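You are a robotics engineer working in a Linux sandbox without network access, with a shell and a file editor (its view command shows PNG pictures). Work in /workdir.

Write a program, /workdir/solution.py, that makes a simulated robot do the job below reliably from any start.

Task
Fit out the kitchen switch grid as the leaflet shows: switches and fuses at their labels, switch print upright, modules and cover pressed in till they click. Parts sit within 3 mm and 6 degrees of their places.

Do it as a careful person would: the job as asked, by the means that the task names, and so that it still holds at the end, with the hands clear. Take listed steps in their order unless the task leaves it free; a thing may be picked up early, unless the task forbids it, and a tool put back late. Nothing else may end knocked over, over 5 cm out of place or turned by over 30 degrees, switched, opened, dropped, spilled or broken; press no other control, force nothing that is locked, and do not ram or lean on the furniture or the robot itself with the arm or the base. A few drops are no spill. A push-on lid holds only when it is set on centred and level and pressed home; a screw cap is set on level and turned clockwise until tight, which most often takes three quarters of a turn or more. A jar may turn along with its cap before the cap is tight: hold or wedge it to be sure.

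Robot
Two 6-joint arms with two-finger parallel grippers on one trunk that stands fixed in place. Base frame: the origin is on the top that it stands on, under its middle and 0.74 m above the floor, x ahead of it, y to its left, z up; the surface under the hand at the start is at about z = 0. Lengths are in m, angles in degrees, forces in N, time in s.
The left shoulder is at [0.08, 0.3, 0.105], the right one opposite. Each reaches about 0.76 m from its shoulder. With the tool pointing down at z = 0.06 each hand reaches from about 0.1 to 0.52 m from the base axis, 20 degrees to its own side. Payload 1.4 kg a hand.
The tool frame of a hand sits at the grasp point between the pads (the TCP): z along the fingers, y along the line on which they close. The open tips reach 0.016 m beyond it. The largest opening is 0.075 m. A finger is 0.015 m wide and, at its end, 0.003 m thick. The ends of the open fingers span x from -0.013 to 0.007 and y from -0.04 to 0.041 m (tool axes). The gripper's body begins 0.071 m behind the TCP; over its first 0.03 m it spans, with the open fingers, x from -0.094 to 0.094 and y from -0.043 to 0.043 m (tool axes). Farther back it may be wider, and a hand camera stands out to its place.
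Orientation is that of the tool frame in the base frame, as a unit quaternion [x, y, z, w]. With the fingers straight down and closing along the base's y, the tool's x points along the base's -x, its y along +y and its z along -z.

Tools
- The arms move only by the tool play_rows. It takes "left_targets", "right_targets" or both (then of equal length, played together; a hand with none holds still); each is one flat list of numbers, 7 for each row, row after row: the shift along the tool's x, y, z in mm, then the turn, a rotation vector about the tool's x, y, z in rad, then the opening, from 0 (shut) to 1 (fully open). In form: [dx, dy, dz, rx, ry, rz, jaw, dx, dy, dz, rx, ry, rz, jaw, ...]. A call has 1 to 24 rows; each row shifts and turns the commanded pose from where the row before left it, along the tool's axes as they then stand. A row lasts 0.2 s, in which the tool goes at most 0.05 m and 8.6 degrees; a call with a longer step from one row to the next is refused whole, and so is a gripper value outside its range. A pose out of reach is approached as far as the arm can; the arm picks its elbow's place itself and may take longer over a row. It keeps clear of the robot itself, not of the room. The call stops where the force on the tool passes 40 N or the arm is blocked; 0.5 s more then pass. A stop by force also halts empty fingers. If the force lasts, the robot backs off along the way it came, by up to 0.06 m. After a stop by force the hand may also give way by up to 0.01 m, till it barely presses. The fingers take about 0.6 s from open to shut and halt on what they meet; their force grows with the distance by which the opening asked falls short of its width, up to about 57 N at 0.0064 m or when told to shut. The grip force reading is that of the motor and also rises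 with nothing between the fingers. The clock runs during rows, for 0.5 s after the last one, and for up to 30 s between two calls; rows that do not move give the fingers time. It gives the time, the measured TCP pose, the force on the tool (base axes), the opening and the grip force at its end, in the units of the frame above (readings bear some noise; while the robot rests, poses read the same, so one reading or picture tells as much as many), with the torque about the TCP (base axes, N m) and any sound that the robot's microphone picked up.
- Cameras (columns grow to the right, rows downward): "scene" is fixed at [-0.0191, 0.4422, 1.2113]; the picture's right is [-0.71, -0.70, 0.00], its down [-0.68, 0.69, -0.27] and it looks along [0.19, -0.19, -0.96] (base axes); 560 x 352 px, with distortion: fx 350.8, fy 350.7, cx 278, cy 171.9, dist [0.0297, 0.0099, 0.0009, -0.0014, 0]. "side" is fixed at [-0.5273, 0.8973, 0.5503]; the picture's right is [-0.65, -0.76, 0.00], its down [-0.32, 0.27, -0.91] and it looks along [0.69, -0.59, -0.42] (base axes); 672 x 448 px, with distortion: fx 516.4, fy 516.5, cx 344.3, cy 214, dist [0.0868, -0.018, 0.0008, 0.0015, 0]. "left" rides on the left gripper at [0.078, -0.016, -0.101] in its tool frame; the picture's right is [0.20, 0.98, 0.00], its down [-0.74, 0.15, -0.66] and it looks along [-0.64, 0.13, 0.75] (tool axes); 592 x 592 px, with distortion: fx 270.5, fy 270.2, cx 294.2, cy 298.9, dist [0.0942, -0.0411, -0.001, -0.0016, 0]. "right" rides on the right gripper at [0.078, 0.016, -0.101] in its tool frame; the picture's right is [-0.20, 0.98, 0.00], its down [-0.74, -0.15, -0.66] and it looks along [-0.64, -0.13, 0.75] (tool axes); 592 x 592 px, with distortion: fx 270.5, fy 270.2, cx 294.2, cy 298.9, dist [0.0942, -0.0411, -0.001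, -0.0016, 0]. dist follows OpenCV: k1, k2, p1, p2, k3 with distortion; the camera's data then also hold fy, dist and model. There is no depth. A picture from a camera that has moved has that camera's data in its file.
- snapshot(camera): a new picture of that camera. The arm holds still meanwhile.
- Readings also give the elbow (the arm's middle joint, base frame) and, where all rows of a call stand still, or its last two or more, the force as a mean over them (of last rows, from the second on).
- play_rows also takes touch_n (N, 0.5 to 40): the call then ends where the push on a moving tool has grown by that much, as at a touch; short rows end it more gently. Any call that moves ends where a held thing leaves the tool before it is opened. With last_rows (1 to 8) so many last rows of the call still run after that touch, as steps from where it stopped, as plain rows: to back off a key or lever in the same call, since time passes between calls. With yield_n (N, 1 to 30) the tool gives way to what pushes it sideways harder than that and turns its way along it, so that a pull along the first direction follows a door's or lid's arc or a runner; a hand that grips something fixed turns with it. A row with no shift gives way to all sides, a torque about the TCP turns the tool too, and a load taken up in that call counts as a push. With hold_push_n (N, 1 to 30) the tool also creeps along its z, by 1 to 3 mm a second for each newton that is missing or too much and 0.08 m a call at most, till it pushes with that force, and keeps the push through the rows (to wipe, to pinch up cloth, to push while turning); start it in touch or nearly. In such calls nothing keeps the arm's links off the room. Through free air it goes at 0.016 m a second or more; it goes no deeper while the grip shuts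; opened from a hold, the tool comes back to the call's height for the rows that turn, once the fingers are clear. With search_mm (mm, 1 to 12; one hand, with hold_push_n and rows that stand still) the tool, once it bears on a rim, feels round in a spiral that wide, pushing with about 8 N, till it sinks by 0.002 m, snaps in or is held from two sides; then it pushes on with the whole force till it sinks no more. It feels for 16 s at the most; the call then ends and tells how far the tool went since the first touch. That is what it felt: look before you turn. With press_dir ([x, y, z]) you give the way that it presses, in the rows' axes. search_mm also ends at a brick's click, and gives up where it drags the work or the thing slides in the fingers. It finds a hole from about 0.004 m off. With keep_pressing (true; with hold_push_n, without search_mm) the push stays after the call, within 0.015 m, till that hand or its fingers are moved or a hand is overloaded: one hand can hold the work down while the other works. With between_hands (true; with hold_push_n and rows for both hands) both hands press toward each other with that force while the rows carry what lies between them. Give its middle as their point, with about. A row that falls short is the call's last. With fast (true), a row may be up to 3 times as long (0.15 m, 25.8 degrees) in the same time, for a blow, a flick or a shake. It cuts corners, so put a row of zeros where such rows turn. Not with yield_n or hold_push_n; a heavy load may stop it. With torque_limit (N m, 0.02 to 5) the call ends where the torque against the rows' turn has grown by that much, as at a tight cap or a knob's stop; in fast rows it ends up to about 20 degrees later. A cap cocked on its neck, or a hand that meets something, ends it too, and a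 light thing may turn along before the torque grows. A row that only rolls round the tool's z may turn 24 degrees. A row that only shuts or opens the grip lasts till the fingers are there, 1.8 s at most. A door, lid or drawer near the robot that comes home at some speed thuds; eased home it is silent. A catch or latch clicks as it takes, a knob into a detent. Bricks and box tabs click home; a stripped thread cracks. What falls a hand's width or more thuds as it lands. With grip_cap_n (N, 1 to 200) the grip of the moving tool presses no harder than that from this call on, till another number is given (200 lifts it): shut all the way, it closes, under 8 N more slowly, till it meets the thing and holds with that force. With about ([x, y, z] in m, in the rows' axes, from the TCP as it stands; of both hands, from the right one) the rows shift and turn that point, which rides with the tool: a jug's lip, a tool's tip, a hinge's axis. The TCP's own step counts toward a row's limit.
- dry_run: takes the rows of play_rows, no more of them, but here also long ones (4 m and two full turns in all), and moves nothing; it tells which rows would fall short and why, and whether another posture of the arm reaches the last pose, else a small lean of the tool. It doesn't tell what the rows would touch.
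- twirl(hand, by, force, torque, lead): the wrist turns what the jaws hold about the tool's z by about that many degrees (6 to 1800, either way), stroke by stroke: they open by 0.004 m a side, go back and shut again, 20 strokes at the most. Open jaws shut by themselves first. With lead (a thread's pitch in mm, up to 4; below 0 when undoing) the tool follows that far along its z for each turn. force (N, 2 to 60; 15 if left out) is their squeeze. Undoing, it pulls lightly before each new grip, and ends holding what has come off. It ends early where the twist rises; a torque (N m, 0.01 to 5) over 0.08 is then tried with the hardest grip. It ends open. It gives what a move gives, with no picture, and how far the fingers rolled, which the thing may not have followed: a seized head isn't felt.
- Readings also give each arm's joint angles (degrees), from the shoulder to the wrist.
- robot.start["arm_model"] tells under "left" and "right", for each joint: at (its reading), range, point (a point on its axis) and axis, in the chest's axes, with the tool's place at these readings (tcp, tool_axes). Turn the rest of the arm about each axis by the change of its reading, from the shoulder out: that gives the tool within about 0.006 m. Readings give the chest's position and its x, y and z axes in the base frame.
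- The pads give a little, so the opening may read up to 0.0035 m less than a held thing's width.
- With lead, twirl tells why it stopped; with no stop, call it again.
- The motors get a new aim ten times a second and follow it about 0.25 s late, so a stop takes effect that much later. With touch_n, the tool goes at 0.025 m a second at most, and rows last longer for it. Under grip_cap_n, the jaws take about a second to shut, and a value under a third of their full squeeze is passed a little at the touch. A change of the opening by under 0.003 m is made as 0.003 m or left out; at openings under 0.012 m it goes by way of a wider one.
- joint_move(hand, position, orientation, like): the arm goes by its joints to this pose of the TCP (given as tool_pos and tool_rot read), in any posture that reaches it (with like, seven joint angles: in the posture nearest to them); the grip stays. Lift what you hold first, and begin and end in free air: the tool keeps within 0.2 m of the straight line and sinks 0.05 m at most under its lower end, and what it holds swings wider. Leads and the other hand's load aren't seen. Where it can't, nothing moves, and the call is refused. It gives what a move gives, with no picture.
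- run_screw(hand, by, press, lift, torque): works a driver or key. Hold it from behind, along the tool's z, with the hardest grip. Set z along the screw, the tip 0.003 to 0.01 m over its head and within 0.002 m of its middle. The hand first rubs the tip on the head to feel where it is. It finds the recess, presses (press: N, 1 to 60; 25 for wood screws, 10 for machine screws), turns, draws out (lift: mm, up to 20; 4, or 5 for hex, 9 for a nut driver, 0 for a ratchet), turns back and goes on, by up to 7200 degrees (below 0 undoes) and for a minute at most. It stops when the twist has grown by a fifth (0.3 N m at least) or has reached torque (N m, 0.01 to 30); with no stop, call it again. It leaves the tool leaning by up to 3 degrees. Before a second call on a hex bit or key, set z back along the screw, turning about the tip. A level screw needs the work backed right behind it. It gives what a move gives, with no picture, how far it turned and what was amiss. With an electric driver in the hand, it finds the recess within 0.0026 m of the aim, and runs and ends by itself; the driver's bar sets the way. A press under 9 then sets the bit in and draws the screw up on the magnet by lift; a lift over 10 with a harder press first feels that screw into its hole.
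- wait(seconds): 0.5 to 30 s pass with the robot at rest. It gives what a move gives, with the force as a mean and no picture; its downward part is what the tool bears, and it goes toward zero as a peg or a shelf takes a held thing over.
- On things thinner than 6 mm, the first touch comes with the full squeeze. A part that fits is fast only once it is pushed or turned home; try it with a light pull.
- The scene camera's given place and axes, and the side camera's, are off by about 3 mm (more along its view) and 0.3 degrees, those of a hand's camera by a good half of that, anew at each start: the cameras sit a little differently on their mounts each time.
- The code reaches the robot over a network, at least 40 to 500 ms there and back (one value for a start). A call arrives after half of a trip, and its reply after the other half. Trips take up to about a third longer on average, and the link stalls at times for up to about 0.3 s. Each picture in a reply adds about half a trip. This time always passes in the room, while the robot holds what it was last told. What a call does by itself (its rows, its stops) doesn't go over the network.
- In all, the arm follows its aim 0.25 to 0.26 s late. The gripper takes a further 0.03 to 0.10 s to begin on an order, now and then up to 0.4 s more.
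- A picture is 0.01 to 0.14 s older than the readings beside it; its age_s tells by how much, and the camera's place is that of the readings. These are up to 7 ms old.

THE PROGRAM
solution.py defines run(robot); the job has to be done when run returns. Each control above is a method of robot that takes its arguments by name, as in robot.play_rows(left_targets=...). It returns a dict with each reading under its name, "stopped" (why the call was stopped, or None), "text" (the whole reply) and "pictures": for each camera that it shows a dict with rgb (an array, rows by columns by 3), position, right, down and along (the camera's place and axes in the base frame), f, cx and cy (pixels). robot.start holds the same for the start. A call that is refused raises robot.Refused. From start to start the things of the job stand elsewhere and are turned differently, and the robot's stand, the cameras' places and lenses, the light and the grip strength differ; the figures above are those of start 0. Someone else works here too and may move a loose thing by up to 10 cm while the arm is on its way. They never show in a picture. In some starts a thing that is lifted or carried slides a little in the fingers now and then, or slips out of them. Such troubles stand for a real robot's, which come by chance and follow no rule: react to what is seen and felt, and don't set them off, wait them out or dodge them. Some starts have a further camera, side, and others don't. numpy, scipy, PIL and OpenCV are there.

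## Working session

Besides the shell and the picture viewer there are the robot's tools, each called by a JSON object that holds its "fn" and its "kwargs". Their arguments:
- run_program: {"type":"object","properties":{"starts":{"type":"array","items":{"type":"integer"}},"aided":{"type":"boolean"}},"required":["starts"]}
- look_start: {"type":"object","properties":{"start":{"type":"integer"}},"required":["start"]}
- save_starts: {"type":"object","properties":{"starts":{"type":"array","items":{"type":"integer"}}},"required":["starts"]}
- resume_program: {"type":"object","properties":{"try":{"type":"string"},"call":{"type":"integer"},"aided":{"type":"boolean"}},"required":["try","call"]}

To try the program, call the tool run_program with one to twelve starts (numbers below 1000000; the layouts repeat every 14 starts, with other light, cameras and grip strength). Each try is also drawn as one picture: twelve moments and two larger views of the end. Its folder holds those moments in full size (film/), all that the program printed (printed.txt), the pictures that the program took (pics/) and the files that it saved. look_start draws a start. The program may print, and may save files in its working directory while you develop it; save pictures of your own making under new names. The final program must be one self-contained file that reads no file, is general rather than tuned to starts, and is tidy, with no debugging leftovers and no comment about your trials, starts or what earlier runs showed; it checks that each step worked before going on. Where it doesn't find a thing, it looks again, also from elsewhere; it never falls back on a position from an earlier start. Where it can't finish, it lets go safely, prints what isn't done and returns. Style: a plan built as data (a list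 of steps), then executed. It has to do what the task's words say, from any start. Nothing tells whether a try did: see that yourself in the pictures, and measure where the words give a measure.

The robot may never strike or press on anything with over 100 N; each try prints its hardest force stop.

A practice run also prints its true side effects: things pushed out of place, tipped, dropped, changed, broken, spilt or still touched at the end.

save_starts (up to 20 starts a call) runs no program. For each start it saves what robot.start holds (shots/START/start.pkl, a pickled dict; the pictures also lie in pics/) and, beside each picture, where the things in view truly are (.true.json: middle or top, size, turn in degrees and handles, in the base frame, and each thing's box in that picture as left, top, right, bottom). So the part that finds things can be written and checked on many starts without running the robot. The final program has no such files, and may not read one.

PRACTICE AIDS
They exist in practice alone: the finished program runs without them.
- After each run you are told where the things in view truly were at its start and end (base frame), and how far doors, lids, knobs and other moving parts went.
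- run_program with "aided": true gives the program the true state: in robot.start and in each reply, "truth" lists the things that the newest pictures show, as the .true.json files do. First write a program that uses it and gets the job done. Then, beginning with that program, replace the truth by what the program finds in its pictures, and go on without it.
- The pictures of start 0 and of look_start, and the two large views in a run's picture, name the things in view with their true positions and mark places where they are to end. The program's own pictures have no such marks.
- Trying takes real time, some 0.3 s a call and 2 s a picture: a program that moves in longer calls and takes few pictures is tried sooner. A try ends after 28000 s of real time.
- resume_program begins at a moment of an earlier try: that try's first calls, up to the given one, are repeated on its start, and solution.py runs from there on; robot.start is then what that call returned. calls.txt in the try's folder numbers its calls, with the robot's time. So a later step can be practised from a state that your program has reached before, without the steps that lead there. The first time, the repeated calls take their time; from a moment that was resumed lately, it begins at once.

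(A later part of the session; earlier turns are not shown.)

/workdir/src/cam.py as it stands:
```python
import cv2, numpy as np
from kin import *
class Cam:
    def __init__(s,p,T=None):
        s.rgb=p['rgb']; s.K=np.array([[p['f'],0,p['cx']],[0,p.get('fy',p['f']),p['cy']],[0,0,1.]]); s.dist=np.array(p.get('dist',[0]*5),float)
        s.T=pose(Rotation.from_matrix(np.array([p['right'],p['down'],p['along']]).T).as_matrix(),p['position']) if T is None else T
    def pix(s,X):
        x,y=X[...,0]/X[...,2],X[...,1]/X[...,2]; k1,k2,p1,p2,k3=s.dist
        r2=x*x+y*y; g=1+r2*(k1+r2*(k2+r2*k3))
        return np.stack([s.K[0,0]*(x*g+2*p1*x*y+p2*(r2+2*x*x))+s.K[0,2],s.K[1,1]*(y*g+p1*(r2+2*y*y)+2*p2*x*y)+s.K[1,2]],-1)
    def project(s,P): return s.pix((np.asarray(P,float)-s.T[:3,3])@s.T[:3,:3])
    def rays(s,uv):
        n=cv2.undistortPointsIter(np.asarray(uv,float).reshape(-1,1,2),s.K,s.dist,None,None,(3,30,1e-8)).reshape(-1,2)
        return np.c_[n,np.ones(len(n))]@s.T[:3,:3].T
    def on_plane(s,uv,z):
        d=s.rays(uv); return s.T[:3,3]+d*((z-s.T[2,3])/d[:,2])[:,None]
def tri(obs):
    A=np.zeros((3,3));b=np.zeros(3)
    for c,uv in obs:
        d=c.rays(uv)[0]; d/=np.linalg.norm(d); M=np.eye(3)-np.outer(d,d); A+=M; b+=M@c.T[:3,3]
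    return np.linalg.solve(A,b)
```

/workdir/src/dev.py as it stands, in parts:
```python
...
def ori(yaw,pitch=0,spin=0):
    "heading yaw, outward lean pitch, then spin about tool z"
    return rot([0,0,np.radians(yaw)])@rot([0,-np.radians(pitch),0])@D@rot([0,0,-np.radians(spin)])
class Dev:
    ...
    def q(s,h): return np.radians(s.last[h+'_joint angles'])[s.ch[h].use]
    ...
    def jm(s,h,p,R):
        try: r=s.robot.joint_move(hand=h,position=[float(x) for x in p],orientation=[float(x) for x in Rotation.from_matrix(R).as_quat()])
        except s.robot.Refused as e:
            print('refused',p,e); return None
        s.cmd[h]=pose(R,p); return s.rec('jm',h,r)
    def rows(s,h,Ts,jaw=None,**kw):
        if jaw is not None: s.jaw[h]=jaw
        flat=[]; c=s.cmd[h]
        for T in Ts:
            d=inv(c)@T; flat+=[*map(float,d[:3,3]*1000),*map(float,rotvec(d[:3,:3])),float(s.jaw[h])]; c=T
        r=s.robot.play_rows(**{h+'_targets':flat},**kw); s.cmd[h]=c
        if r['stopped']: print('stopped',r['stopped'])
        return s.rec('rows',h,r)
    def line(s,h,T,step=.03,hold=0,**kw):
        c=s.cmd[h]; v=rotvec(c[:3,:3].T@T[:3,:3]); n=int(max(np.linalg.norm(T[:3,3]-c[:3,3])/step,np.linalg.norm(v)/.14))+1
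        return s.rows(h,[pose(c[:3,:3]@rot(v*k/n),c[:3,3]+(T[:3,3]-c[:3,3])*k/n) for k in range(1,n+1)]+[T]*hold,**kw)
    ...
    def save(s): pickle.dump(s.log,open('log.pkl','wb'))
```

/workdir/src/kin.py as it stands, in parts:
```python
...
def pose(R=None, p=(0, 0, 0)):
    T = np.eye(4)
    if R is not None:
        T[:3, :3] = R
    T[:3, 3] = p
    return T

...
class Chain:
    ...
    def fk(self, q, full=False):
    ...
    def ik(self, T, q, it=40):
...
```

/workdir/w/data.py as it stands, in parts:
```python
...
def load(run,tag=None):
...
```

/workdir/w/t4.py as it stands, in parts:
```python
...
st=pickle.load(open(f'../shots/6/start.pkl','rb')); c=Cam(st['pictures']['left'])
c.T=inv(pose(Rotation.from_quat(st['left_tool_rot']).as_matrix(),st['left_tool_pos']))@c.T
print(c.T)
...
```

```bash
cd /workdir && cat src/dev.py w/data.py w/fit.py w/models.py w/t9.py w/show.py solution.py
```

```text
import pickle, time
from kin import *
D=np.diag([-1.,1,-1])
def ori(yaw,pitch=0,spin=0):
    "heading yaw, outward lean pitch, then spin about tool z"
    return rot([0,0,np.radians(yaw)])@rot([0,-np.radians(pitch),0])@D@rot([0,0,-np.radians(spin)])
class Dev:
    def __init__(s,robot):
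        s.robot=robot; s.last=robot.start; s.log=[]
        s.ch={h:Chain(robot.start,h) for h in ('left','right')}
        s.cmd={h:s.T(h) for h in s.ch}; s.jaw={h:1. for h in s.ch}
    def T(s,h):
        return pose(Rotation.from_quat(s.last[h+'_tool_rot']).as_matrix(),s.last[h+'_tool_pos'])
    def q(s,h): return np.radians(s.last[h+'_joint angles'])[s.ch[h].use]
    def rec(s,kind,h,r,**k):
        if 't' in r: s.last=r
        s.log.append(dict(kind=kind,hand=h,cmd=s.cmd[h].copy() if h in s.cmd else None,last={a:b for a,b in s.last.items() if a not in('pictures','truth')},r=r,**k))
        return r
    def jm(s,h,p,R):
        try: r=s.robot.joint_move(hand=h,position=[float(x) for x in p],orientation=[float(x) for x in Rotation.from_matrix(R).as_quat()])
        except s.robot.Refused as e:
            print('refused',p,e); return None
        s.cmd[h]=pose(R,p); return s.rec('jm',h,r)
    def rows(s,h,Ts,jaw=None,**kw):
        if jaw is not None: s.jaw[h]=jaw
        flat=[]; c=s.cmd[h]
        for T in Ts:
            d=inv(c)@T; flat+=[*map(float,d[:3,3]*1000),*map(float,rotvec(d[:3,:3])),float(s.jaw[h])]; c=T
        r=s.robot.play_rows(**{h+'_targets':flat},**kw); s.cmd[h]=c
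        if r['stopped']: print('stopped',r['stopped'])
        return s.rec('rows',h,r)
    def line(s,h,T,step=.03,hold=0,**kw):
        c=s.cmd[h]; v=rotvec(c[:3,:3].T@T[:3,:3]); n=int(max(np.linalg.norm(T[:3,3]-c[:3,3])/step,np.linalg.norm(v)/.14))+1
        return s.rows(h,[pose(c[:3,:3]@rot(v*k/n),c[:3,3]+(T[:3,3]-c[:3,3])*k/n) for k in range(1,n+1)]+[T]*hold,**kw)
    def snap(s,c,tag=''):
        r=s.robot.snapshot(camera=c); s.rec('snap',c,r,tag=tag); return r['pictures'][c]
    def wait(s,t=.5): return s.rec('wait','left',s.robot.wait(seconds=t))
    def view(s,h,p,R,tag=''):
        if s.jm(h,p,R) is not None:
            s.wait(); s.snap(h,tag); return True
    def save(s): pickle.dump(s.log,open('log.pkl','wb'))
import sys,pickle,glob; sys.path.insert(0,'/workdir/src')
from cam import *
np.set_printoptions(precision=3,suppress=True,linewidth=170)
def load(run,tag=None):
    L=pickle.load(open(f'/workdir/runs/{run}/log.pkl','rb'))
    F=sorted(f for f in glob.glob(f'/workdir/runs/{run}/pics/*.png') if '/000_' not in f)
    out=[]
    for f,e in zip(F,[e for e in L if e['kind']=='snap']):
        if tag and e['tag']!=tag: continue
        c=Cam(e['r']['pictures'][e['hand']]); c.name=f.split('/')[-1][:-4]; c.hand=e['hand']; c.last=e['last']; c.tag=e['tag']; c.cmd=e['cmd']
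        if c.hand in('left','right'):
            c.tool=pose(Rotation.from_quat(c.last[c.hand+'_tool_rot']).as_matrix(),c.last[c.hand+'_tool_pos']); c.opening=c.last[c.hand+'_opening']
        out.append(c)
    return out
def rectify(c,T,x0,x1,y0,y1,s,z=0):
    X,Y=np.meshgrid(np.arange(x0,x1,1/s),np.arange(y1,y0,-1/s))
    P=np.stack([X,Y,0*X+z],-1)/1000@T[:3,:3].T+T[:3,3]
    uv=c.project(P).astype(np.float32)
    return cv2.remap(c.rgb[...,::-1],uv[...,0],uv[...,1],cv2.INTER_CUBIC)
from data import *
from track import *
def fit_params(build,par,free,views,rounds=4,stages=((3,1.),(2,.6)),prior=2.,verbose=True):
    """views: list of dict(c,T,blockers,cov,T0,arg); build(par,arg)->Shape"""
    p0=dict(par)
    for it in range(rounds):
        nf=len(free); A=np.eye(nf)/prior**2; b=np.array([(p0[k]-par[k])/prior**2 for k in free]); sc=[]; cache={}; rs=[]
        for v in views:
            key=v.get('arg')
            if key not in cache:
                sh=build(par,key); smp=sh.samples(v.get('step',3*MM)); counts=np.bincount(smp[3])
                cache[key]=sh,smp,[(build({**par,k:par[k]+.01},key).samples(counts=counts)[0]-smp[0])/.01 for k in free]
            sh,smp,dP=cache[key]; c=v['c']
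            r=refine(c,sh,v['T'],v.get('blockers',()),v.get('cov'),stages,smp); v['T']=T=r['T']; v['r']=r; sc.append(r['score'])
            P=smp[0][r['ok']]; uv=c.pix(move(T,P)); n=r['n']; e=((r['target']-uv)*n).sum(1); w=r['w']
            Jp=np.stack([((c.pix(move(T,P+d[r['ok']]*.01))-uv)*n).sum(1)/.01 for d in dP],1)
            Jx=np.stack([((c.pix(move(T@twist(np.eye(6)[k]*1e-5),P))-uv)*n).sum(1)/1e-5 for k in range(6)],1)
            Hx=Jx.T@(Jx*w[:,None]); bx=Jx.T@(w*e)
            if 'pcov' in v:
                Li=np.linalg.inv(v['pcov']); Hx=Hx+Li; bx=bx-Li@untwist(inv(v['T0'])@T)
            Hxp=Jx.T@(Jp*w[:,None]); K=np.linalg.solve(Hx,Hxp); v['K']=K; v['x']=np.linalg.solve(Hx,bx)
            A+=Jp.T@(Jp*w[:,None])-Hxp.T@K; b+=Jp.T@(w*e)-K.T@bx; rs.append(np.sqrt((w*e*e).sum()/w.sum()))
        d=np.linalg.solve(A,b)
        for k,x in zip(free,d): par[k]+=x
        for v in views: v['T']=v['T']@twist(v['x']-v['K']@d)
        if verbose: print('score',np.mean(sc).round(3),'min',np.min(sc).round(2),'rms',np.mean(rs).round(3))
    sd=np.sqrt(np.diag(np.linalg.inv(A)))
    print(', '.join(f'{k}={par[k]:.2f}±{s:.2f}' for k,s in zip(free,sd)))
    return par
def sheet(ims,cols,name='a.png'):
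    ims=list(ims)+[ims[0]*0]*(-len(ims)%cols)
    cv2.imwrite('/workdir/w/'+name,np.vstack([np.hstack(ims[k:k+cols]) for k in range(0,len(ims),cols)]))
from fit import *
def fingers(o):
    s=Shape()
    for sg in (1,-1):
        f=lambda x,y,z:(x,sg*(y+o*500),z)
        tip=[f(5.9,0,16),f(5.9,3,16),f(-6.4,3,15.3),f(-6.4,0,15.3)]
        knee=[f(6.2,1,-11.3),f(6.2,7.7,-11.3),f(-28.6,7.7,-11.3),f(-28.6,1,-11.3)]
        root=[f(6.8,2.6,-58),f(6.8,26.5,-58),f(-67.5,26.5,-58),f(-67.5,2.6,-58)]
        s.solid(tip+knee); s.solid(knee+root)
        s.line(tip[0],tip[1],3); s.line(tip[0],tip[3]); s.line(tip[1],knee[1]); s.line(knee[1],f(6.5,18.5,-38)); s.line(tip[3],f(-52.5,2.1,-40))
    s.solid(ring(40,90,-56,-25)+ring(40,90,-150,-25))
    return s
def mount(c):
    T0=inv(c.T)@c.tool; sh=fingers(c.opening); sh.solids=[]
    T,_=edge_search(c,sh,T0,spread(3,2,3,.1,.1,.1))
    return refine(c,sh,T,cov=spread(3,3,3,.1,.1,.1),smp=sh.samples(1.5*MM),stages=((3,1),(2,.6)))
GRID=dict(gx=100,gy=69.6,px=26,ry=34,sx=11,sy=19.2,ch=1.2,cd=1.2,lx=78.6,ly=10.5,lm=.4,lz=.2,lg=.8,gh=24,bx=122,by=92,bt=10,rx=89,rr=3.7)
def grid(p=GRID,arg=None):
    globals().update(p); s=Shape()
    s.loop(ring(gx,gy,0)); s.loop(ring(gx,gy,-gh),.3); s.loop(ring(bx,by,-gh),.3); s.loop(ring(bx,by,-gh-bt),.3)
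    s.solid(ring(bx,by,-gh)+ring(bx,by,-gh-bt))
    for a,b in zip(ring(gx,gy,0),ring(gx,gy,-gh)): s.line(a,b,.5)
    def wall(x0,x1,y0,y1):
        a,b,x,y=(x1-x0)/2,(y1-y0)/2,(x0+x1)/2,(y0+y1)/2
        s.solid(ring(a-ch,b-ch,0,x,y)+ring(a,b,-cd,x,y)+ring(a,b,-gh,x,y))
    for y0,y1 in ((-gy,-ry-sy),(sy-ry,ry-sy),(ry+sy,gy)): wall(-gx,gx,y0,y1)
    xs=[-gx]+[(k-2.5)*px+d for k in range(6) for d in (-sx,sx)]+[gx]
    for x0,x1 in zip(xs[::2],xs[1::2]): wall(x0,x1,-gy,gy)
    s.solid(ring(gx,gy,-3)+ring(gx,gy,-gh))
    for k in range(6):
        x=(k-2.5)*px
        for y in (ry,-ry): s.loop(ring(sx,sy,-cd,x,y),.7); s.loop(ring(sx+ch,sy+ch,0,x,y),.3)
        s.loop(ring(px/2-lg,(ly-lm)/2,lz,x,(ly+lm)/2))
    s.line((-lx,-ly,lz),(lx,-ly,lz))
    for x in (-lx,lx): s.line((x,-ly,lz),(x,0,lz))
    a=np.arange(8)*np.pi/4
    for x in (-rx,rx):
        for y in (-ry,ry): s.loop([(x+rr*1.04*np.cos(t),y+rr*1.04*np.sin(t),0) for t in a])
    return s
def colour_search(c,P,col,T,cov,blockers=(),sigs=(6,4,3,2,1.5,1)):
    ok=visible(c,P,T,[],blockers); P,col=P[ok],col[ok]; col=col-col.mean(0); col/=np.linalg.norm(col)
    def score(R,t,k):
        if k==0 or sigs[k]!=sigs[k-1]: score.im=feat(cv2.GaussianBlur(c.rgb.astype(np.float32),(0,0),sigs[k]))
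        v=sample(score.im,c.pix(P@R.transpose(0,2,1)+t[:,None])); v-=v.mean(1,keepdims=True)
        return (v*col).sum((1,2))/np.sqrt((v*v).sum((1,2)))
    return cem(c,T,cov,score,len(sigs))
def feat(rgb):
    l=np.log(np.asarray(rgb,np.float32)+10); m=l.mean(-1,keepdims=True); return (l-m)*2+m*.6
LAB=[(135,35,30),(38,38,34),(105,100,98),(165,130,25),(60,105,60),(65,80,130)]
def grid_colours():
    P=[];C=[]
    for k in range(6):
        x=(k-2.5)*26
        for dx in (-9,-4,4,9):
            for y in (3,8): P.append((x+dx,y,0)); C.append(np.array(LAB[k])*.8+30)
            P.append((x+dx,-5,0)); C.append((160,150,130))
        for sg in (1,-1):
            for dx in (-6,6):
                for y in (21,34,47): P.append((x+dx,sg*y,0)); C.append((25,22,18))
            for y in (59,65): P.append((x,sg*y,0)); C.append((100,90,75))
            P.append((x,sg*77,0)); C.append((130,95,58))
    for sg in (1,-1):
        for y in range(-60,61,20):
            for x in (83,95): P.append((sg*x,y,0)); C.append((100,90,75))
            P.append((sg*107,y,0)); C.append((130,95,58))
    return np.array(P)*MM,feat(C)
MOD=dict(bx=10.5,by=19,zb=20,fx=12.5,fy=23,zf=23,hx=12,hy=17,zh=32.5,hc=1.2,zt=34,rx=9.5,ry=14,z0=35,z1=38.5,px=5.5,py=12.5,pc=1,pd=1.5)
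def module(p=MOD,kind='switch'):
    globals().update(p); s=Shape()
    s.block(ring(bx,by,0),ring(bx,by,zb),wt=0); s.block(ring(fx,fy,zb),ring(fx,fy,zf))
    if kind=='switch':
        s.block(ring(hx,hy,zf),ring(hx,hy,zh),wl=.2,wt=.6); s.block(ring(hx,hy,zh),ring(hx-hc,hy-hc,zt),wl=0,wt=.6,ws=0)
        s.block(ring(rx,ry,zt),[(-rx,-ry,z0),(rx,-ry,z0),(rx,ry,z1),(-rx,ry,z1)],wl=.2)
    else:
        s.loop(ring(hx,hy,zf),.2); s.loop(ring(hx,hy,zt))
        for a,b in zip(ring(hx,hy,zf),ring(hx,hy,zt)): s.line(a,b)
        s.solid(ring(hx,hy,zf)+ring(hx,hy,zt-pd))
        for sg in (1,-1):
            s.solid(ring((hx-px-pc)/2,hy,zt,sg*(hx+px+pc)/2)+ring((hx-px)/2,hy,zt-pd,sg*(hx+px)/2))
            s.solid(ring(hx,(hy-py-pc)/2,zt,0,sg*(hy+py+pc)/2)+ring(hx,(hy-py)/2,zt-pd,0,sg*(hy+py)/2))
        s.loop(ring(px,py,zt-pd)); s.loop(ring(px+pc,py+pc,zt),.5)
    return s
CAR=dict(cx=8,cy=15.5,cz=20,ct=30,cc=.7,tx=5,ty=12)
def carrier(p=CAR,arg=None):
    globals().update(p); s=Shape()
    s.block(ring(tx,ty,0),ring(tx,ty,cz),wt=0); s.block(ring(cx,cy,cz),ring(cx,cy,ct-cc),wt=0); s.block(ring(cx,cy,ct-cc),ring(cx-cc/2,cy-cc/2,ct-cc/2),wl=0,ws=0)
    return s
PLATE=dict(ox=100,oy=71,t=4,wx=78,wy=18,wc=34)
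def plate(p=PLATE,arg=None):
    globals().update(p); s=Shape()
    def bar(x0,x1,y0,y1): s.solid([(x,y,z) for x in (x0,x1) for y in (y0,y1) for z in (0,t)])
    bar(-ox,ox,-oy,-wc-wy); bar(-ox,ox,wy-wc,wc-wy); bar(-ox,ox,wc+wy,oy); bar(-ox,-wx,-oy,oy); bar(wx,ox,-oy,oy)
    for a,b,y in ((ox,oy,0),(wx,wy,wc),(wx,wy,-wc)): s.loop(ring(a,b,t,0,y)); s.loop(ring(a,b,0,0,y),.7)
    return s
from models import *
_,Tct,V=pickle.load(open('gridviews.pkl','rb'))
st=pickle.load(open('../shots/0/start.pkl','rb')); ch=Chain(st,'left')
M=np.mean([inv(v[3])@v[2] for v in V],0); M[:3,:3]=Rotation.from_matrix(M[:3,:3]).as_matrix()
off=np.radians([0,-0.42,-0.43,-1.3,-1.97,0.6])
def true(c):
    q,_=ch.ik(c.T@inv(M),np.radians(c.last['left_joint angles'])[ch.use]); return ch.fk(q+off)@twist(np.r_[0,0,-.0004,np.radians([.09,.22,0])])@inv(Tct)
def go(tag,build,par,arg,W,free,sp,box,cs=None):
    views=[]
    for c in cs or load('005_start0',tag):
        Tc=true(c); T0=inv(Tc)@W; bl=placed(fingers(c.opening).solids,Tct); sh=build(par,arg)
        T,s=edge_search(c,sh,T0,sp,bl,n=1000); r=refine(c,sh,T,bl,sp,stages=((4,1.5),(2.5,.8)))
        views.append(dict(c=c,T=r['T'],blockers=bl,arg=arg,Tc=Tc,step=2*MM,cov=spread(2,2,2,2,2,2)))
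    fit_params(build,par,free,views,4,((5,2),(3,1)),1,False); fit_params(build,par,free,views,6,prior=1,verbose=False)
    for v in views: E=v['Tc']@v['T']; print(v['c'].name,E[:3,3]*1000,np.degrees(Rotation.from_matrix(E[:3,:3]).as_euler('xyz')).round(1),round(v['r']['score'],2))
    return [cv2.resize(draw(v['c'],build(par,arg),v['T'],v['blockers'],sc=3,box=box),(440,440),interpolation=cv2.INTER_AREA) for v in views]
if __name__=='__main__':
    W=lambda x,y,z,a:pose(rot([0,0,np.radians(a)]),[x,y,z])
    ims=go('switch',module,dict(MOD),'switch',W(.239,.651,.003,-51),'bx by zb fx zf hx hy zh hc zt rx ry z0 z1'.split(),spread(3,3,2,1,1,2),220)
    ims+=go('fm',module,dict(MOD),'fm',W(.226,-.008,.003,-80),'bx by zb fx zf hx hy zt px py pc pd'.split(),spread(6,6,2,1,1,15),220)[:4]
    sheet(ims,4)
import sys,cv2,numpy as np
# usage: show.py out cols scale rot files...   file may have @x0,y0,x1,y1 crop
out,cols,sc,rot=sys.argv[1],int(sys.argv[2]),float(sys.argv[3]),int(sys.argv[4])
ims=[]
for f in sys.argv[5:]:
    c=None
    if '@' in f: f,c=f.split('@'); c=list(map(int,c.split(',')))
    im=cv2.imread(f)
    if c: im=im[c[1]:c[3],c[0]:c[2]]
    if rot: im=im[::-1,::-1]
    im=cv2.resize(im,None,fx=sc,fy=sc,interpolation=cv2.INTER_CUBIC if sc>1 else cv2.INTER_AREA)
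    cv2.putText(im,f.split('/')[-1][:-4],(3,14),0,.5,(0,255,255),1)
    ims.append(im)
H=max(i.shape[0] for i in ims);W=max(i.shape[1] for i in ims)
rows=(len(ims)+cols-1)//cols
o=np.zeros((rows*H,cols*W,3),np.uint8)
for k,i in enumerate(ims): o[k//cols*H:k//cols*H+i.shape[0],k%cols*W:k%cols*W+i.shape[1]]=i
cv2.imwrite(out,o)
import sys; sys.path.insert(0,'/workdir/src')
from dev import *
def run(robot):
    d=Dev(robot)
    d.jm('right',[.30,-.12,.10],ori(55,45))
    for spin,jaw in ((0,1),(0,0),(45,.4),(90,.4),(90,1),(-45,0)):
        d.jm('left',[.36,-.03,.09],ori(-35,0,spin))
        d.rows('left',[d.cmd['left']],jaw=jaw); d.wait(); d.snap('right','finger')
    d.jm('right',[.3,-.3,.12],ori(0,0))
    h='left'
    d.jm(h,[.36,-.03,.09],ori(-35,0,0))
    # fingers against the white cover
    d.jm(h,[.42,.02,.05],ori(-35,10,0))
    for jaw in (0,.2,.45,.6,.8,1):
        d.rows(h,[d.cmd[h]],jaw=jaw); d.wait(); d.snap(h,'jaw')
    d.jm(h,[.36,.1,.12],ori(-35,0,0))
    rng=np.random.default_rng(0); n=0
    g=np.array([.26,.29,0])
    while n<40:
        yaw=rng.uniform(-120,120); u=np.array([np.cos(np.radians(yaw)),np.sin(np.radians(yaw)),0])
        p=g+u*rng.uniform(-.04,.1)+np.r_[rng.uniform(-.05,.05,2),rng.uniform(.075,.14)]
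        R=rot(np.r_[rng.uniform(-.25,.25,2),0])@ori(yaw)
        q,e=d.ch[h].ik(pose(R,p),np.radians([0,10,90,75,90,yaw]))
        if e>1e-5 or (q<d.ch[h].lo+.05).any() or (q>d.ch[h].hi-.05).any(): continue
        if d.view(h,p,R,'grid'): n+=1
    d.save()
```

```bash
cd /workdir && cat w/t7.py w/t8.py && ls shots/0 shots/0/pics runs/005_start0/pics | head -120 && cat shots/0/pics/*scene*.true.json | head -c 5000
```

```text
from models import *
import time
J=load('006_start0','jaw')
for c in J[1:]:
    r=mount(c); print(untwist(inv(c.tool)@c.T@r['T'])*1000,r['score'])
Tct=r['T']
C=load('006_start0','grid')+load('005_start0','grid')
G=pose(rot([0,0,-np.pi/2]),[.26,.30,.035]); views=[]; P,col=grid_colours(); sh=grid()
for c in C:
    t=time.time()
    T0=inv(c.T)@G; A=adjoint(inv(T0)@Tct); cov=A@spread(7,7,7,2.5,2.5,2.5)@A.T
    bl=placed(fingers(c.opening).solids,Tct)
    T,s=colour_search(c,P,col,T0,cov,bl); t1=time.time()
    T,s2=edge_search(c,sh,T,A@spread(2,2,3,1.5,1.5,1)@A.T,bl,sigs=(3,2,1.5,1,1))
    r=refine(c,sh,T,bl); views.append(dict(c=c,T=r['T'],blockers=bl,r=r))
    print(f"{s:.2f} {s2:.2f} {r['score']:.2f}",end=' | ')
print(t1-t,time.time()-t1)
good=[v for v in views if v['r']['score']>.3]
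par=dict(GRID); free=[k for k in par if k!='px']
fit_params(grid,par,[k for k in free],good,3,((6,3),(3,1.5)),5)
fit_params(grid,par,free,good,5)
pickle.dump((par,Tct,[(v['c'].name,v['c'].last,v['c'].T,v['c'].tool,v['c'].cmd,v['T'],v['r']['H'],v['r']['score']) for v in good]),open('gridviews.pkl','wb'))
sheet([draw(v['c'],grid(par),v['T'],v['blockers'],sc=2)[:800,150:1050] for v in (views[5],views[31])],2)
from models import *
from scipy.optimize import least_squares
par,Tct,V=pickle.load(open('gridviews.pkl','rb')); V=V[:40]
st=pickle.load(open('../shots/0/start.pkl','rb')); ch=Chain(st,'left')
M=np.mean([inv(v[3])@v[2] for v in V],0); M[:3,:3]=Rotation.from_matrix(M[:3,:3]).as_matrix()
Q=[];QC=[]
for v in V:
    q,_=ch.ik(v[2]@inv(M),np.radians(v[1]['left_joint angles'])[ch.use]); Q.append(q); QC.append(ch.ik(v[4],q)[0])
Q=np.array(Q);QC=np.array(QC)
def grav(q):
    T,J,A,P=ch.fk(q,True); g=np.array([0,0,-9.81])
    ms=[(1,(P[1]+P[2])/2,1.2),(2,(P[2]+P[3])/2,1.0),(3,P[4],.45),(4,P[5],.4),(5,move(T,[0.005,0,-.1]),.7)]
    return np.array([sum(A[j]@np.cross(p-P[j],m*g) for l,p,m in ms if l>=j) for j in range(6)])
TG=np.array([grav(q) for q in Q])
print(TG.mean(0),TG.std(0))
def G(x): return pose(rot([x[4],x[5],0])@rot([0,0,x[3]-np.pi/2]),x[:3])
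def run(name,feats,sig,mountsig=(.3,.3,.3,.15,.15,.15),show=False):
    # feats: (n,6,k) per-joint features
    def parts(x):
        dq=np.einsum('njk,k->nj',feats,x[12:]); return [untwist(inv(ch.fk(q+d)@twist(x[6:12]))@G(x)@inv(v[5])@Tct) for q,d,v in zip(Q,dq,V)]
    def res(x):
        return np.r_[(np.array(parts(x))/np.r_[[.5e-3]*3,[np.radians(.2)]*3]).ravel(),x[12:]/sig,x[6:12]/np.sqrt(np.diag(spread(*mountsig))),x[4:6]/1e-4]
    x=np.r_[.26,.3,.04,np.zeros(9+feats.shape[2])]
    r=least_squares(res,x,x_scale=.01); E=np.array(parts(r.x))*[1e3,1e3,1e3,57.3,57.3,57.3]
    print(name,'rms',E.std(0),'grid',r.x[:4],'mount',r.x[6:12]*[1e3,1e3,1e3,57.3,57.3,57.3]); print('    ',np.degrees(r.x[12:]))
    if show:
        D=np.array([ch.ik(G(r.x)@inv(v[5])@Tct@inv(twist(r.x[6:12])),q)[0]-q for q,v in zip(Q,V)])
        return D,D-np.einsum('njk,k->nj',feats,r.x[12:])
n=len(Q); I=np.tile(np.eye(6),(n,1,1)); dg=lambda X:I*X[:,:,None]
run('none',I[:,:,:0],1)
run('offs',I,.1)
run('offs+grav',np.concatenate([I,dg(TG)],2),.1)
run('offs+grav+gain',np.concatenate([I,dg(TG),dg(Q-Q.mean(0))],2),.1)
dQ=np.sign(Q-np.r_[Q[:1],Q[:-1]])
run('offs+grav+dir',np.concatenate([I,dg(TG),dg(dQ)],2),.1)
run('offs+grav+mount',np.concatenate([I,dg(TG)],2),.1,(5,5,5,3,3,3))
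D,R=run('offs+grav+dir+sg',np.concatenate([I,dg(TG),dg(dQ),dg(np.tanh(TG/.05))],2),.1,show=True)
for i in range(n): print(np.degrees(Q[i]).round(0),np.degrees(D[i]).round(2),TG[i][1:].round(2),dQ[i].astype(int))
runs/005_start0/pics:
000_left.json
000_left.png
000_right.json
000_right.png
000_scene.json
000_scene.png
000_side.json
000_side.png
003_left.json
003_left.png
007_left.json
007_left.png
010_left.json
010_left.png
014_left.json
014_left.png
017_left.json
017_left.png
022_left.json
022_left.png
025_left.json
025_left.png
029_left.json
029_left.png
032_left.json
032_left.png
036_left.json
036_left.png
041_left.json
041_left.png
044_left.json
044_left.png
048_left.json
048_left.png
051_left.json
051_left.png
055_left.json
055_left.png
058_left.json
058_left.png
062_left.json
062_left.png
068_left.json
068_left.png
073_left.json
073_left.png
077_left.json
077_left.png
082_left.json
082_left.png
087_left.json
087_left.png
092_left.json
092_left.png
097_left.json
097_left.png
101_left.json
101_left.png
106_left.json
106_left.png
111_left.json
111_left.png
118_left.json
118_left.png
124_left.json
124_left.png
128_left.json
128_left.png
133_left.json
133_left.png
138_left.json
138_left.png
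144_left.json
144_left.png
148_left.json
148_left.png
153_left.json
153_left.png
157_left.json
157_left.png
162_left.json
162_left.png
168_right.json
168_right.png
174_right.json
174_right.png
181_right.json
181_right.png

shots/0:
pics
start.pkl

shots/0/pics:
000_left.json
000_left.png
000_left.true.json
000_right.json
000_right.png
000_right.true.json
000_scene.json
000_scene.png
000_scene.true.json
000_side.json
000_side.png
000_side.true.json
{"time_s": 0.0, "things": [{"name": "thirteen amp fuse carrier", "centre": [0.137, -0.158, 0.023], "size": [0.016, 0.031, 0.03], "yaw": 155.0, "tilt": 0, "foot_top_z": [0.008, 0.038], "box": [360, 113, 370, 121]}, {"name": "three amp fuse carrier", "centre": [0.12, -0.086, 0.023], "size": [0.016, 0.031, 0.03], "yaw": 155.0, "tilt": 0, "foot_top_z": [0.008, 0.038], "box": [351, 129, 361, 137]}, {"name": "three amp fuse carrier", "centre": [0.179, -0.178, 0.023], "size": [0.016, 0.031, 0.03], "yaw": 155.0, "tilt": 0, "foot_top_z": [0.008, 0.038], "box": [355, 102, 365, 110]}, {"name": "thirteen amp fuse carrier", "centre": [0.204, -0.125, 0.023], "size": [0.016, 0.031, 0.03], "yaw": 155.0, "tilt": 0, "foot_top_z": [0.008, 0.038], "box": [341, 107, 350, 115]}, {"name": "five amp fuse carrier", "centre": [0.162, -0.106, 0.023], "size": [0.016, 0.031, 0.03], "yaw": 155.0, "tilt": 0, "foot_top_z": [0.008, 0.038], "box": [346, 118, 355, 126]}, {"name": "thirteen amp fuse carrier", "centre": [0.096, -0.139, 0.023], "size": [0.016, 0.031, 0.03], "yaw": 155.0, "tilt": 0, "foot_top_z": [0.008, 0.038], "box": [365, 124, 376, 132]}, {"name": "locking frame", "centre": [0.435, 0.607, 0.018], "size": [0.2, 0.142, 0.004], "yaw": -96.0, "tilt": 0, "foot_top_z": [0.016, 0.02], "box": [115, 175, 187, 244]}, {"name": "oven switch module", "centre":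 [0.404, 0.425, 0.019], "size": [0.025, 0.046, 0.038], "yaw": -103.0, "tilt": 0, "foot_top_z": [0.0, 0.039], "box": [192, 171, 204, 185]}, {"name": "hob switch module", "centre": [0.126, 0.485, 0.019], "size": [0.025, 0.046, 0.038], "yaw": -70.0, "tilt": 0, "foot_top_z": [0.0, 0.039], "box": [232, 241, 248, 253]}, {"name": "hood switch module", "centre": [0.313, 0.568, 0.019], "size": [0.025, 0.046, 0.038], "yaw": -93.0, "tilt": 0, "foot_top_z": [0.0, 0.039], "box": [177, 218, 191, 233]}, {"name": "microwave switch module", "centre": [0.239, 0.651, 0.019], "size": [0.025, 0.046, 0.038], "yaw": -51.0, "tilt": 0, "foot_top_z": [0.0, 0.039], "box": [171, 255, 187, 264]}, {"name": "fridge switch module", "centre": [0.109, 0.542, 0.019], "size": [0.025, 0.046, 0.038], "yaw": -113.0, "tilt": 0, "foot_top_z": [0.0, 0.039], "box": [224, 256, 237, 272]}, {"name": "washer switch module", "centre": [0.317, 0.462, 0.019], "size": [0.025, 0.046, 0.038], "yaw": -87.0, "tilt": 0, "foot_top_z": [0.0, 0.039], "box": [199, 196, 214, 210]}, {"name": "fuse module", "centre": [0.119, 0.2, 0.017], "size": [0.025, 0.046, 0.034], "yaw": -62.0, "tilt": 0, "foot_top_z": [0.0, 0.034], "box": [294, 183, 308, 194]}, {"name": "fuse module", "centre": [0.156, 0.06, 0.017], "size": [0.025, 0.046, 0.034], "yaw": -78.0, "tilt": 0, "foot_top_z": [0.0, 0.034], "box": [312, 149, 327, 161]}, {"name": "fuse module", "centre": [0.09, 0.076, 0.017], "size": [0.025, 0.046, 0.034], "yaw": -81.0, "tilt": 0, "foot_top_z": [0.0, 0.034], "box": [324, 164, 338, 177]}]}
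```

View /workdir/start0/pics/000_scene.png

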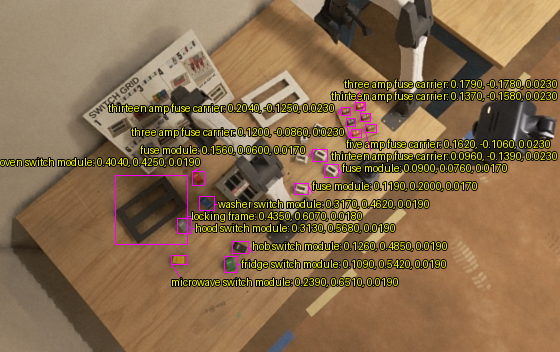

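View /workdir/start0/pics/000_side.png

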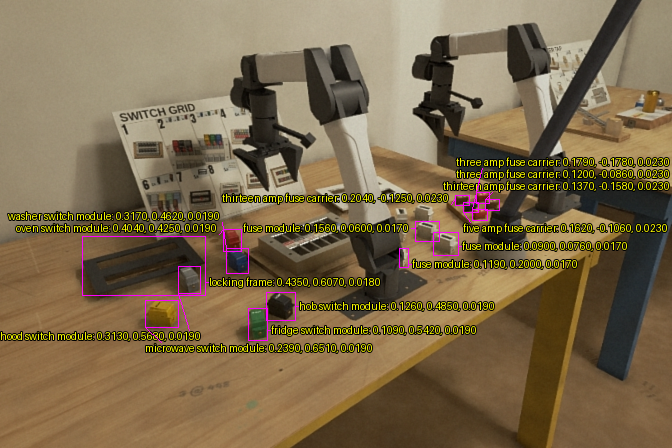

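```bash
cd /workdir/w && cat > idx2.py <<'E'
from data import *
for c in load('005_start0'):
    print(c.name,c.tag,c.tool[:3,3] if hasattr(c,'tool') else '')
E
python idx2.py; P=../runs/005_start0/pics; python show.py a.png 3 0.8 1 $P/168_right.png $P/174_right.png $P/181_right.png $P/101_left.png $P/118_left.png $P/124_left.png
```

```text
003_left leaf [0.535 0.472 0.087]
007_left leaf [0.535 0.389 0.075]
010_left leaf [0.535 0.309 0.076]
014_left leaf [0.533 0.23  0.08 ]
017_left leaf [0.534 0.15  0.082]
022_left leaf [0.594 0.152 0.205]
025_left leaf [0.596 0.231 0.194]
029_left leaf [0.596 0.312 0.194]
032_left leaf [0.595 0.391 0.206]
036_left leaf [0.594 0.47  0.204]
041_left grid [0.333 0.289 0.109]
044_left grid [0.356 0.289 0.077]
048_left grid [0.304 0.29  0.077]
051_left grid [0.261 0.249 0.081]
055_left grid [0.26  0.349 0.081]
058_left grid [0.259 0.2   0.098]
062_left grid [0.261 0.392 0.098]
068_left switch [0.284 0.689 0.063]
073_left switch [0.263 0.67  0.057]
077_left switch [0.279 0.683 0.042]
082_left switch [0.202 0.699 0.068]
087_left switch [0.22  0.675 0.057]
092_left switch [0.214 0.683 0.042]
097_left switch [0.243 0.681 0.057]
101_left switch [0.269 0.647 0.057]
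106_left frame [0.401 0.57  0.046]
111_left frame [0.437 0.615 0.071]
118_left frame [0.431 0.529 0.057]
124_left cover [0.361 0.02  0.053]
128_left cover [0.417 0.025 0.07 ]
133_left cover [0.439 0.003 0.127]
138_left cover [0.421 0.101 0.06 ]
144_left fm [ 0.227 -0.066  0.062]
148_left fm [ 0.222 -0.042  0.058]
153_left fm [ 0.246 -0.021  0.058]
157_left fm [ 0.257 -0.004  0.058]
162_left fm [ 0.198 -0.034  0.058]
168_right carrier [ 0.204 -0.123  0.06 ]
174_right carrier [ 0.133 -0.155  0.061]
181_right carrier [ 0.169 -0.15   0.061]
```

View /workdir/w/a.png

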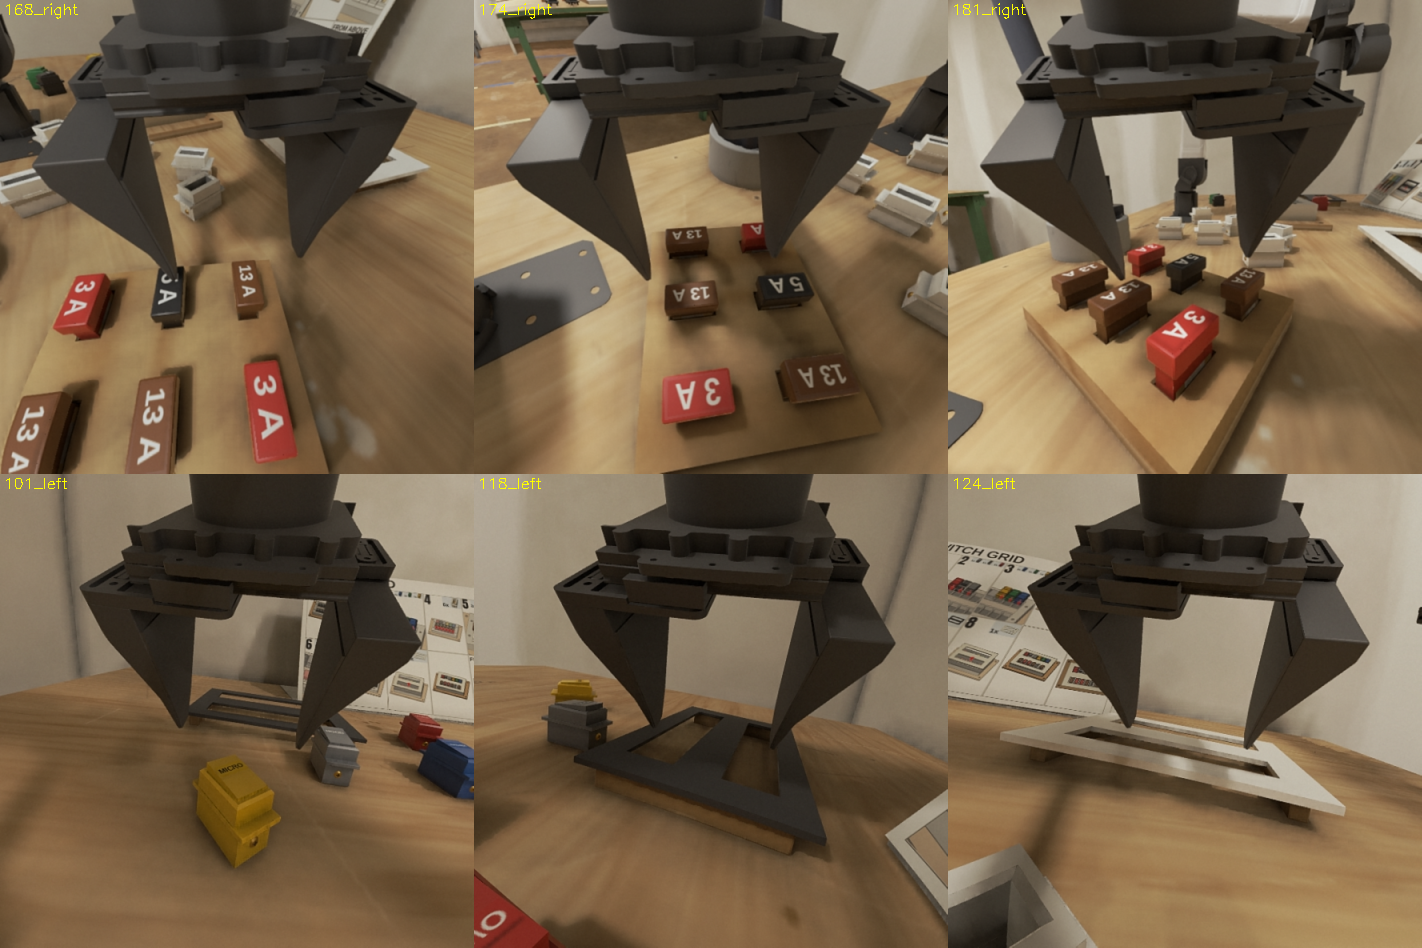

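```bash
cd /workdir && cat > solution.py <<'E'
import sys; sys.path.insert(0,'/workdir/src')
from dev import *
def run(robot):
    d=Dev(robot); h='left'; ch=d.ch[h]
    for p,R in (([.29,.33,.09],ori(90)),([.25,.55,.08],ori(100))):
        d.jm(h,p,R)
        q0,_=ch.ik(d.cmd[h],d.q(h))
        for s in list(np.arange(0,1.51,.1))+list(np.arange(1.4,-1.01,-.1))+list(np.arange(-.7,1.3,.3)):
            d.rows(h,[ch.fk(q0+np.radians(s)*np.array([1,1,1,1,1,1]))])
        for amp in (1.2,.9):
            for off in (0,.15,.3,.45,.3,.15,0):
                seq=[amp*(-1)**k*(1-k/12) for k in range(13)]
                d.rows(h,[ch.fk(q0+np.radians(off+s)) for s in seq])
    d.jm(h,[.36,.14,.06],ori(0))
    d.rows(h,[d.cmd[h]],jaw=0)
    def show(r): print(r['text'][:700].replace('\n',' | '))
    show(d.line(h,pose(ori(0),[.36,.14,-.02]),step=.01,touch_n=6))
    show(d.rows(h,[d.cmd[h]]))
    show(d.line(h,pose(ori(0),[.36,.14,.02]),step=.01))
    d.jm(h,[.36,.14,.05],ori(0))
    for z in (.03,.02,.015,.01,.005,0,-.005,-.01,-.015,-.02,-.03,-.04):
        r=d.line(h,pose(ori(0),[.36,.14,z]),step=.005); print(z,r['left_tool_pos'],r['left_contact_force'],r['left_wrist_torque'])
    show(r)
    d.line(h,pose(ori(0),[.36,.14,.04]),step=.01)
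    d.jm(h,[.36,.14,.03],ori(0))
    show(d.rows(h,[d.cmd[h]]*24,hold_push_n=25))
    show(d.rows(h,[d.cmd[h]]*2))
    show(d.line(h,pose(ori(0),[.36,.14,.06]),step=.01))
    d.save()
E
```

```text
(no output)
```

{"fn": "run_program", "kwargs": {"starts": [0]}}

```text
start 0: the program ran to its end; ended at 232 s after 149 calls; force stops 0; side effects: none; picture: runs/007_start0/film.png
truly, at the start (base frame, m): thirteen amp fuse carrier middle [0.137, -0.158, 0.023], turned 155.0 degrees; three amp fuse carrier middle [0.12, -0.086, 0.023], turned 155.0 degrees; three amp fuse carrier middle [0.179, -0.178, 0.023], turned 155.0 degrees; thirteen amp fuse carrier middle [0.204, -0.125, 0.023], turned 155.0 degrees; five amp fuse carrier middle [0.162, -0.106, 0.023], turned 155.0 degrees; thirteen amp fuse carrier middle [0.096, -0.139, 0.023], turned 155.0 degrees; locking frame middle [0.435, 0.607, 0.018], turned -96.0 degrees; oven switch module middle [0.404, 0.425, 0.019], turned -103.0 degrees; hob switch module middle [0.126, 0.485, 0.019], turned -70.0 degrees; hood switch module middle [0.313, 0.568, 0.019], turned -93.0 degrees; microwave switch module middle [0.239, 0.651, 0.019], turned -51.0 degrees; fridge switch module middle [0.109, 0.542, 0.019], turned -113.0 degrees; washer switch module middle [0.317, 0.462, 0.019], turned -87.0 degrees; fuse module middle [0.119, 0.2, 0.017], turned -62.0 degrees; fuse module middle [0.156, 0.06, 0.017], turned -78.0 degrees; fuse module middle [0.09, 0.076, 0.017], turned -81.0 degrees
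truly, at the end (base frame, m): thirteen amp fuse carrier middle [0.137, -0.158, 0.023], turned 155.0 degrees; three amp fuse carrier middle [0.12, -0.086, 0.023], turned 155.0 degrees; three amp fuse carrier middle [0.179, -0.178, 0.023], turned 155.0 degrees; thirteen amp fuse carrier middle [0.204, -0.125, 0.023], turned 155.0 degrees; five amp fuse carrier middle [0.162, -0.106, 0.023], turned 155.0 degrees; thirteen amp fuse carrier middle [0.096, -0.139, 0.023], turned 155.0 degrees; locking frame middle [0.435, 0.607, 0.018], turned -96.0 degrees; oven switch module middle [0.404, 0.425, 0.019], turned -103.0 degrees; hob switch module middle [0.126, 0.485, 0.019], turned -70.0 degrees; hood switch module middle [0.313, 0.568, 0.019], turned -93.0 degrees; microwave switch module middle [0.239, 0.651, 0.019], turned -51.0 degrees; fridge switch module middle [0.109, 0.542, 0.019], turned -113.0 degrees; washer switch module middle [0.317, 0.462, 0.019], turned -87.0 degrees; fuse module middle [0.119, 0.2, 0.017], turned -62.0 degrees; fuse module middle [0.156, 0.06, 0.017], turned -78.0 degrees; fuse module middle [0.09, 0.076, 0.017], turned -81.0 degrees
 | right_wrist_torque: [-0.01, 0.03, -0.01] | right_opening: 0.075 | right_finger_force: 0.1 | right_joint angles: [0.5, 24.9, 0.0, 73.4, 82.9, 89.7, 0.6] | right_elbow: [0.1909, -0.2988, 0.3451] | left joints allow a turn about the tool's z of: [150.0, -90.0] | chest position: [0.0,
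t: 228.7 | left_tool_pos: [0.3602, 0.1395, 0.0146] | left_tool_rot: [-0.001, 1.0, -0.01, 0.007] | left_contact_force: [1.2, 2.1, 25.2] | left_mean force: [1.2, 1.24, 18.23] | left_wrist_torque: [0.05, 0.15, -0.03] | left_opening: 0.0 | left_finger_force: 42.5 | left_joint angles: [24.7, 26.5, 0.0, 97.2, 55.1, 89.4, 24.8] | left_elbow: [0.1851, 0.2419, 0.3409] | right_tool_pos: [0.3933, -0.2959, 0.1293] | right_tool_rot: [0.001, 1.0, 0.002, -0.01] | right_contact_force: [0.5, -0.5, 0.4] | right_mean force: [0.02, 0.06, -0.02] | right_wrist_torque: [-0.02, -0.02, -0.03] | right_opening: 0.075 | right_finger_force: 0.1 | right_joint angles: [0.5, 24.9, 0.0, 73.4, 82.9, 89.7, 0.6] | right_elbow: [0.1909, -0.2988, 0.3451] | left join
t: 229.9 | left_tool_pos: [0.3602, 0.1395, 0.0146] | left_tool_rot: [-0.001, 1.0, -0.01, 0.007] | left_contact_force: [1.2, 1.6, 24.8] | left_mean force: [1.21, 1.84, 24.86] | left_wrist_torque: [0.03, 0.17, -0.01] | left_opening: 0.0 | left_finger_force: 42.3 | left_joint angles: [24.7, 26.5, 0.0, 97.2, 55.1, 89.4, 24.8] | left_elbow: [0.1851, 0.2419, 0.3409] | right_tool_pos: [0.3933, -0.2959, 0.1293] | right_tool_rot: [0.001, 1.0, 0.002, -0.01] | right_contact_force: [0.3, 0.1, -0.3] | right_mean force: [-0.18, -0.1, 0.12] | right_wrist_torque: [0.01, 0.03, 0.02] | right_opening: 0.075 | right_finger_force: 0.0 | right_joint angles: [0.5, 24.9, 0.0, 73.4, 82.9, 89.7, 0.6] | right_elbow: [0.1909, -0.2988, 0.3451] | left joints
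t: 231.5 | left_tool_pos: [0.3608, 0.1395, 0.0157] | left_tool_rot: [-0.001, 1.0, -0.01, 0.008] | left_contact_force: [-0.8, 1.5, 9.6] | left_wrist_torque: [0.02, 0.03, 0.0] | left_opening: 0.0 | left_finger_force: 43.2 | left_joint angles: [24.7, 26.4, 0.0, 97.1, 55.3, 89.4, 24.7] | left_elbow: [0.1849, 0.243, 0.3411] | right_tool_pos: [0.3933, -0.2959, 0.1293] | right_tool_rot: [0.001, 1.0, 0.002, -0.01] | right_contact_force: [1.4, -0.4, 0.0] | right_wrist_torque: [-0.02, -0.04, 0.01] | right_opening: 0.075 | right_finger_force: 0.0 | right_joint angles: [0.5, 24.9, 0.0, 73.4, 82.9, 89.7, 0.6] | right_elbow: [0.1909, -0.2988, 0.3451] | left joints allow a turn about the tool's z of: [150.0, -90.0] | chest position: [0.0, 0.
```

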